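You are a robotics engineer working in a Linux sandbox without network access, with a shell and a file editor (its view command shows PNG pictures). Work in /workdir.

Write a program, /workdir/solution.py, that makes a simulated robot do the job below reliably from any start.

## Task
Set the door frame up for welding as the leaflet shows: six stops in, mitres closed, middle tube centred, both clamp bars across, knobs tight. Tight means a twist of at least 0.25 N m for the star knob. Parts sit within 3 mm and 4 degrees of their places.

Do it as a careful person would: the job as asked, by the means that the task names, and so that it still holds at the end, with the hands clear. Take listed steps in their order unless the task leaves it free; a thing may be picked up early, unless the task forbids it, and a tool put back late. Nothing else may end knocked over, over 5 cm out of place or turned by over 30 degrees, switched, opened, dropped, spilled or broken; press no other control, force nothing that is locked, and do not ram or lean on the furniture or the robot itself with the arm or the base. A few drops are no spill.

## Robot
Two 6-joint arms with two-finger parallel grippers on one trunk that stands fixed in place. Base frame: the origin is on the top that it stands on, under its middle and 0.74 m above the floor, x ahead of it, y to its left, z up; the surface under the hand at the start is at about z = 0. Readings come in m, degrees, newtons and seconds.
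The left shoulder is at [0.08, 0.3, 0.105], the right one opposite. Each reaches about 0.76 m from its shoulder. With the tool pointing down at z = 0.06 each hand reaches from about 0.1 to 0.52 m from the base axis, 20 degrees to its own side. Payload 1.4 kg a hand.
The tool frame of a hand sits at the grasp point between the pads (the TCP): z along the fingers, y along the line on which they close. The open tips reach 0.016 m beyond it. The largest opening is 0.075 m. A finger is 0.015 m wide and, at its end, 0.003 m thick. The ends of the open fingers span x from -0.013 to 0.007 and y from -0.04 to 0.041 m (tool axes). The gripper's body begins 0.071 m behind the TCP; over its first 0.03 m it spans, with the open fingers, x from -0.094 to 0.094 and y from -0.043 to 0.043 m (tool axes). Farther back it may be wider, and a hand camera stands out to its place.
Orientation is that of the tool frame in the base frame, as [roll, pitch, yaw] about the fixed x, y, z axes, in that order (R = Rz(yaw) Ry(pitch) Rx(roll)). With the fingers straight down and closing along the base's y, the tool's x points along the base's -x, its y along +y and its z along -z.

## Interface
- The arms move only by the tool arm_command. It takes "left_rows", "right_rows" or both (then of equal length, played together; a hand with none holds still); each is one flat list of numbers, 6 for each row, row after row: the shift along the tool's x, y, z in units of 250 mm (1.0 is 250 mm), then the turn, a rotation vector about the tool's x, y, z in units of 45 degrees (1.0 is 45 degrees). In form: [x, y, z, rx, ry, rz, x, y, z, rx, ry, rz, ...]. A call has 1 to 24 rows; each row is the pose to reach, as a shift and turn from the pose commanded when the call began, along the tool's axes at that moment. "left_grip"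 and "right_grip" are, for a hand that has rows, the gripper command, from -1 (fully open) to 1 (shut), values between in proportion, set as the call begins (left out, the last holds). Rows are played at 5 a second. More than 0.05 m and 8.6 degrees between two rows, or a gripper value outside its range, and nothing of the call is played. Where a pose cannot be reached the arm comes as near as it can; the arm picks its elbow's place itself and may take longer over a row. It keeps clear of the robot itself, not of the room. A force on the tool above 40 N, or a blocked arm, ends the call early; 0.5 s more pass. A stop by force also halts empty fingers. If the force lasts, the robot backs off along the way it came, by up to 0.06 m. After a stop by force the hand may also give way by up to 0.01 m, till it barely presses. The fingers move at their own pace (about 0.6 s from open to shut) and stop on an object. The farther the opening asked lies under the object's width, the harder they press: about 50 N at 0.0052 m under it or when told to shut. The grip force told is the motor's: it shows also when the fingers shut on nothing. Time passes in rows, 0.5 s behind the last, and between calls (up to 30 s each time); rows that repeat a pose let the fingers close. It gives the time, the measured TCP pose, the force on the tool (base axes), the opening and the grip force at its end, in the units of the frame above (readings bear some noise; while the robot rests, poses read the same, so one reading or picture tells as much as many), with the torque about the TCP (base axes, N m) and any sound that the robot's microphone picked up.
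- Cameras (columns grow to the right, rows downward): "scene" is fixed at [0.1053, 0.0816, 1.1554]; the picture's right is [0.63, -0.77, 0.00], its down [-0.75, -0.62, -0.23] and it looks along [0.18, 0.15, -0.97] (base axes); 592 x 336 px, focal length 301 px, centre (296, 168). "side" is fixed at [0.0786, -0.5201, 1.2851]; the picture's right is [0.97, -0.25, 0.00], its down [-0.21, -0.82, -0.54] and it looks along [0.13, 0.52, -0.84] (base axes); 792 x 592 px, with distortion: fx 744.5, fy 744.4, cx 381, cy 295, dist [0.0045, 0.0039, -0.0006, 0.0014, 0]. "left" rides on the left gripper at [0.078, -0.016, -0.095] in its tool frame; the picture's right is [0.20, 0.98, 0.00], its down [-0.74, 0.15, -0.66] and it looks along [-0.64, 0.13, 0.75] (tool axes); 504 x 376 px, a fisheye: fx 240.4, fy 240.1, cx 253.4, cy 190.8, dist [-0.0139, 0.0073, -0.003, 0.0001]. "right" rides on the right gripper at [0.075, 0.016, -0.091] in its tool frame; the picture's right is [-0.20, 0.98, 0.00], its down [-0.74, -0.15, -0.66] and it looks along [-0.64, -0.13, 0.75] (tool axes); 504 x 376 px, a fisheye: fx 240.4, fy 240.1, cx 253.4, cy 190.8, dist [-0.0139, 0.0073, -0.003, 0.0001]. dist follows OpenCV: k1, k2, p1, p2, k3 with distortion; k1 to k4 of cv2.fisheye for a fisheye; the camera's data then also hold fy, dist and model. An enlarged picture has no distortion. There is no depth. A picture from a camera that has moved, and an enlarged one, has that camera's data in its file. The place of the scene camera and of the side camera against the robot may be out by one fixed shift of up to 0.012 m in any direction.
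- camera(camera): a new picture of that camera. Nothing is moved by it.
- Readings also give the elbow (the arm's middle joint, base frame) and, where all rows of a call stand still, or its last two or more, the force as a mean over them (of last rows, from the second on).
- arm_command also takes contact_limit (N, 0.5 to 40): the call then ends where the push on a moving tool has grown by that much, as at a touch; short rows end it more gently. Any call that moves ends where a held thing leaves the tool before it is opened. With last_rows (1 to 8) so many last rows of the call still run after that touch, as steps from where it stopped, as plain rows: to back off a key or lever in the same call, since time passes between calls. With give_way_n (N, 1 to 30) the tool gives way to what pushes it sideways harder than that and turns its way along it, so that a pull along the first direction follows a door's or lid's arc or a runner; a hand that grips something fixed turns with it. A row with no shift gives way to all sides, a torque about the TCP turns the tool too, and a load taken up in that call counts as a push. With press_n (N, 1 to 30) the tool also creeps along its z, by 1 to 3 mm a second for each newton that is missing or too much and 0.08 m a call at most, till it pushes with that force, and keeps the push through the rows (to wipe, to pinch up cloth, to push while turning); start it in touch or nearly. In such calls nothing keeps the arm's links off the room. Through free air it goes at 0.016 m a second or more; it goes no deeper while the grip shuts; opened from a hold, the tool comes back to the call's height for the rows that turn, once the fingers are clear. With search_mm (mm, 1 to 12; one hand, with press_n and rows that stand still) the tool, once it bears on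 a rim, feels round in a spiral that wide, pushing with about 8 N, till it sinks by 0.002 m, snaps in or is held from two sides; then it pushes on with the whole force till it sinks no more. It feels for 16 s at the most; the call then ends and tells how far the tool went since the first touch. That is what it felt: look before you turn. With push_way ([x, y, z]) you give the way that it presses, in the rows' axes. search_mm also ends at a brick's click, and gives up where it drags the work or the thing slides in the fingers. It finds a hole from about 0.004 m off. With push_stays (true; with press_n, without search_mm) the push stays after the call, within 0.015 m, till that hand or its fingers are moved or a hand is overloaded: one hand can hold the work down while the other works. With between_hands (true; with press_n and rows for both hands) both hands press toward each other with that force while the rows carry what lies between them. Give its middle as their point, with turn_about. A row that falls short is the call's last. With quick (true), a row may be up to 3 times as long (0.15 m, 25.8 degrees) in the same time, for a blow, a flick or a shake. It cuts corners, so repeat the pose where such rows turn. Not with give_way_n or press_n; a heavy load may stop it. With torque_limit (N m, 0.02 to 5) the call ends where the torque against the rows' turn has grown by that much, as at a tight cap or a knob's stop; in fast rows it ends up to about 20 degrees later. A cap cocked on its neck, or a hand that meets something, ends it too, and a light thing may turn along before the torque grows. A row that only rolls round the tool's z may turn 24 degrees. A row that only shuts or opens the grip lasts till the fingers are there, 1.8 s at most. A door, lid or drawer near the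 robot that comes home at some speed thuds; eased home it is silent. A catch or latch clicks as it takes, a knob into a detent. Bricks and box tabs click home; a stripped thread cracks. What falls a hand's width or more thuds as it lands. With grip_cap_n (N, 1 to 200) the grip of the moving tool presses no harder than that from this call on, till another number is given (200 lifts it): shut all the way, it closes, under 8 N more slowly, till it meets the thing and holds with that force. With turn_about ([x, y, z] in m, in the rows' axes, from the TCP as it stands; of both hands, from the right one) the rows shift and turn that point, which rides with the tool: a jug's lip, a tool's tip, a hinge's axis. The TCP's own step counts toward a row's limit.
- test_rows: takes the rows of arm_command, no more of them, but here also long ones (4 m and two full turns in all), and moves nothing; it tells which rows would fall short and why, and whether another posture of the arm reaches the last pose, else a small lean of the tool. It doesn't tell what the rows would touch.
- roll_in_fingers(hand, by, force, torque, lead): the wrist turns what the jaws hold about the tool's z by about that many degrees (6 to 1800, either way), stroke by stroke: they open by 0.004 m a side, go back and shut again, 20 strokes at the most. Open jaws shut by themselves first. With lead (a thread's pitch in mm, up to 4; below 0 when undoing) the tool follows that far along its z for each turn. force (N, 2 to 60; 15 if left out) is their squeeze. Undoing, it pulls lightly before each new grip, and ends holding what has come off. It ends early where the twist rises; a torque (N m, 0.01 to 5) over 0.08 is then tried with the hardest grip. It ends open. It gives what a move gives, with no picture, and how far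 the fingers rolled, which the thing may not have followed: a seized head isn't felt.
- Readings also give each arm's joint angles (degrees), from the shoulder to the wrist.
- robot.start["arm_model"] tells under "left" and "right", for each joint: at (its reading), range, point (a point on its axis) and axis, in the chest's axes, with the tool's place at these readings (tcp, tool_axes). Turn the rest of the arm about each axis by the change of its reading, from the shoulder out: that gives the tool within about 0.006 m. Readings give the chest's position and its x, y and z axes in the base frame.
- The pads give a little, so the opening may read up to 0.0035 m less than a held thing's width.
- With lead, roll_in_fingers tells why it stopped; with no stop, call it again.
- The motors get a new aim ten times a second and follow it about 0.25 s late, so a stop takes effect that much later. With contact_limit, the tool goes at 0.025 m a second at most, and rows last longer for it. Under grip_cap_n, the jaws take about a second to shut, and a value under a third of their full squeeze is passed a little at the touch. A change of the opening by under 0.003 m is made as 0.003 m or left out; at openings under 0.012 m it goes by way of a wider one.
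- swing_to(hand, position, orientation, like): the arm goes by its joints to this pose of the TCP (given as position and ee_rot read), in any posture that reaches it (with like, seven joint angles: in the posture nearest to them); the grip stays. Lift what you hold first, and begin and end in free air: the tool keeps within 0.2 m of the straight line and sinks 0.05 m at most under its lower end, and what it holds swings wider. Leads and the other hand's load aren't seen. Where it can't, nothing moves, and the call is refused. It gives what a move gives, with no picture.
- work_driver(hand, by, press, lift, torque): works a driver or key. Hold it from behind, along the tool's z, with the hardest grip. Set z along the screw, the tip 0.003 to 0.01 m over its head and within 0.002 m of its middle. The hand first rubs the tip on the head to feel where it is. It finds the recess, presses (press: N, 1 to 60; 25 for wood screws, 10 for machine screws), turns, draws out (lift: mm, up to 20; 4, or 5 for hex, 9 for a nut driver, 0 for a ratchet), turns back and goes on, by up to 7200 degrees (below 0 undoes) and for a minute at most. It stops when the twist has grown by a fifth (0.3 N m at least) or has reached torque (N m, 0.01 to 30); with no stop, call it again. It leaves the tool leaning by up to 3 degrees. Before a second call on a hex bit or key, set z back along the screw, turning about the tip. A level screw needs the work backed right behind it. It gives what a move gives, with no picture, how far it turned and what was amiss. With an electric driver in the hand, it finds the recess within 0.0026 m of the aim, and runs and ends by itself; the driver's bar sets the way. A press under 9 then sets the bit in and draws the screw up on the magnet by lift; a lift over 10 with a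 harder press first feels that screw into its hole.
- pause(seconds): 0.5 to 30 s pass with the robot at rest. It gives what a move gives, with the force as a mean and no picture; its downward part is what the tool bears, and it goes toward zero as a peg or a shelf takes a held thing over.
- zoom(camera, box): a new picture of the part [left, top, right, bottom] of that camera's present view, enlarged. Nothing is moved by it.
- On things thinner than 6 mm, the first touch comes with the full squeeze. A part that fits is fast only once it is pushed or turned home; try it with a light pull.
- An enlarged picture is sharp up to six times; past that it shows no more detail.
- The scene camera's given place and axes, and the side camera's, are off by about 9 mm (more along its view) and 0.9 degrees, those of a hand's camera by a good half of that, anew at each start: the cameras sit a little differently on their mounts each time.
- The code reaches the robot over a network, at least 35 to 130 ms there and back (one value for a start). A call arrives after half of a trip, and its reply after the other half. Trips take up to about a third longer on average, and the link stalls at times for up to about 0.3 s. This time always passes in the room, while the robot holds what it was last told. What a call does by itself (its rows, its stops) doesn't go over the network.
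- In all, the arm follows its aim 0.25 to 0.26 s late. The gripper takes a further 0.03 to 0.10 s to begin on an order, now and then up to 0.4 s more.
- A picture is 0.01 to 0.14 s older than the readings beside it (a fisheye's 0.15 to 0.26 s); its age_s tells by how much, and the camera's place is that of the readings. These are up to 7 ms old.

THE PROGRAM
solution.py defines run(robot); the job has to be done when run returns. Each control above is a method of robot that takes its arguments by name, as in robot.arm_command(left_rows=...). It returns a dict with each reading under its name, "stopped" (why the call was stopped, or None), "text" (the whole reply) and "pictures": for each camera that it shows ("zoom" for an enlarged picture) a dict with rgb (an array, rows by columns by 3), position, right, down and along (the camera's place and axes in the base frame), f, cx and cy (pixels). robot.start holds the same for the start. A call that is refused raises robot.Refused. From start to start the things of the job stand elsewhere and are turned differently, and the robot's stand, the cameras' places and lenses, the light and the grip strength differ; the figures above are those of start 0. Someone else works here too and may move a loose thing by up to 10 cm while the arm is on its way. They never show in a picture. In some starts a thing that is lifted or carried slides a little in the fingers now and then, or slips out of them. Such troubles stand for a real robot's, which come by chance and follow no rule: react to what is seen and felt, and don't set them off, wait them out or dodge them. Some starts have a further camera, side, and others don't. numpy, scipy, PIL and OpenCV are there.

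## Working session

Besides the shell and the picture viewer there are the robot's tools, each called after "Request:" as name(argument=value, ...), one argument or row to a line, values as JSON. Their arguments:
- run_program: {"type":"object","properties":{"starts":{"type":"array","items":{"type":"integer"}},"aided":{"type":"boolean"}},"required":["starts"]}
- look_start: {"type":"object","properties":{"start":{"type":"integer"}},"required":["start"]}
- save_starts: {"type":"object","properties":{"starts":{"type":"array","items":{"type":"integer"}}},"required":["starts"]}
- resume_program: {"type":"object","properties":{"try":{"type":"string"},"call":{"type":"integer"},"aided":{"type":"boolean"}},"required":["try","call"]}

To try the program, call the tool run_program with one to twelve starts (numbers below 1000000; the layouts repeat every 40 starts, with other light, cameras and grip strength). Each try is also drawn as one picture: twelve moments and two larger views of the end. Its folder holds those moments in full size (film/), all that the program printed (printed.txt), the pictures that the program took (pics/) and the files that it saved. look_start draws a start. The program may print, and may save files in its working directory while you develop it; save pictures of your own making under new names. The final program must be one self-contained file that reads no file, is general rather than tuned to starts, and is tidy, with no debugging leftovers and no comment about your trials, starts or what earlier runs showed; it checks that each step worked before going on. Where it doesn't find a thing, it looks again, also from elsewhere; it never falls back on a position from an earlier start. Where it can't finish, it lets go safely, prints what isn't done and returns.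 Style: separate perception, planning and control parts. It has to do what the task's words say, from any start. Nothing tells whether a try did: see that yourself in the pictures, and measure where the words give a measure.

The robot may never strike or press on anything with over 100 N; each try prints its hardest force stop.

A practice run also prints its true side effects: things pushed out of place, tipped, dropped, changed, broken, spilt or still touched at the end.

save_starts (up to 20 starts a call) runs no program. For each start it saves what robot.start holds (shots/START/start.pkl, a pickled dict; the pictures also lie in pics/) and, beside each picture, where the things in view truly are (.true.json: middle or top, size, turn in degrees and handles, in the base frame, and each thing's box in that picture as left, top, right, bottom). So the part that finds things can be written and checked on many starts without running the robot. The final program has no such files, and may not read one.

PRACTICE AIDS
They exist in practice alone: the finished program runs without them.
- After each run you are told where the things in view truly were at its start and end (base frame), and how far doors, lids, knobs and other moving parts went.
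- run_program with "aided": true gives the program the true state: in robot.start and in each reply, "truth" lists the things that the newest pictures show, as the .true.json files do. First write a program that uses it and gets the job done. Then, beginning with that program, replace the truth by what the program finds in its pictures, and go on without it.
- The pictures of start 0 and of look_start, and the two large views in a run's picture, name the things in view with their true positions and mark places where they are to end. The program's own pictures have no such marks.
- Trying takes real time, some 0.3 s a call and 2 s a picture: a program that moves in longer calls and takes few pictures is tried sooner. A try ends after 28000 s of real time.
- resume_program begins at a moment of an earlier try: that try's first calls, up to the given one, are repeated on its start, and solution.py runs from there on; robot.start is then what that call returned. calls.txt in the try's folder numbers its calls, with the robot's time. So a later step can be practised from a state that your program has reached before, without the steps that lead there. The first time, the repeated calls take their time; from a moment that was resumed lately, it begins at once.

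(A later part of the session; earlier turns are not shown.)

View /workdir/tmp/v198.png

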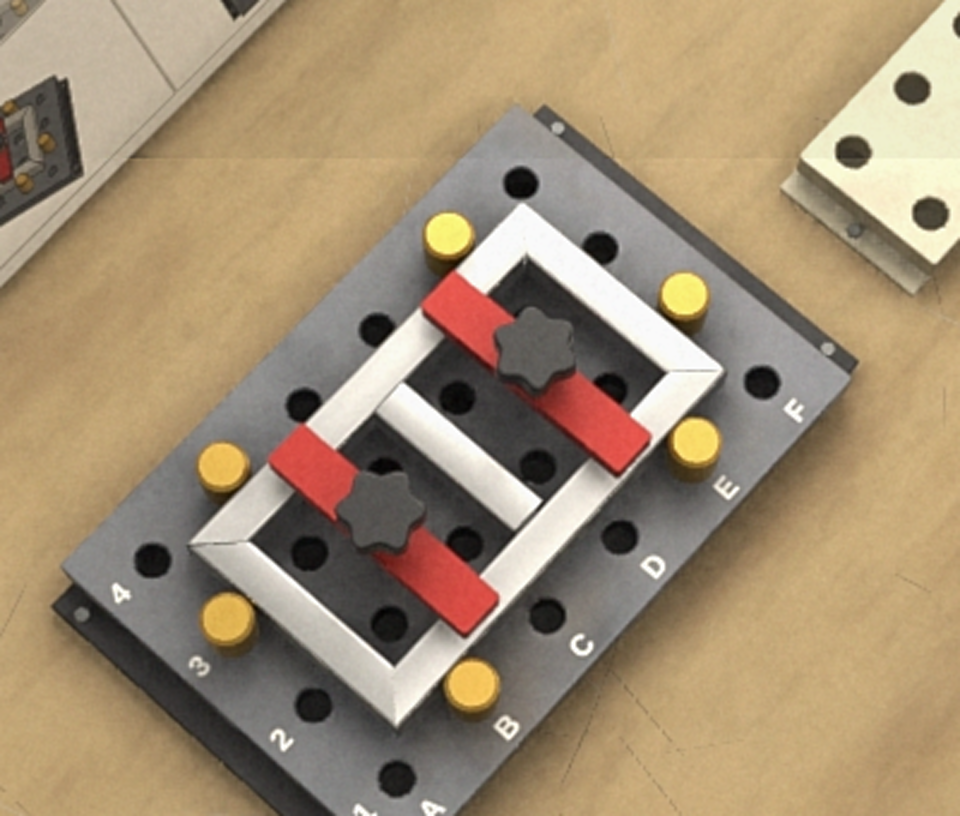

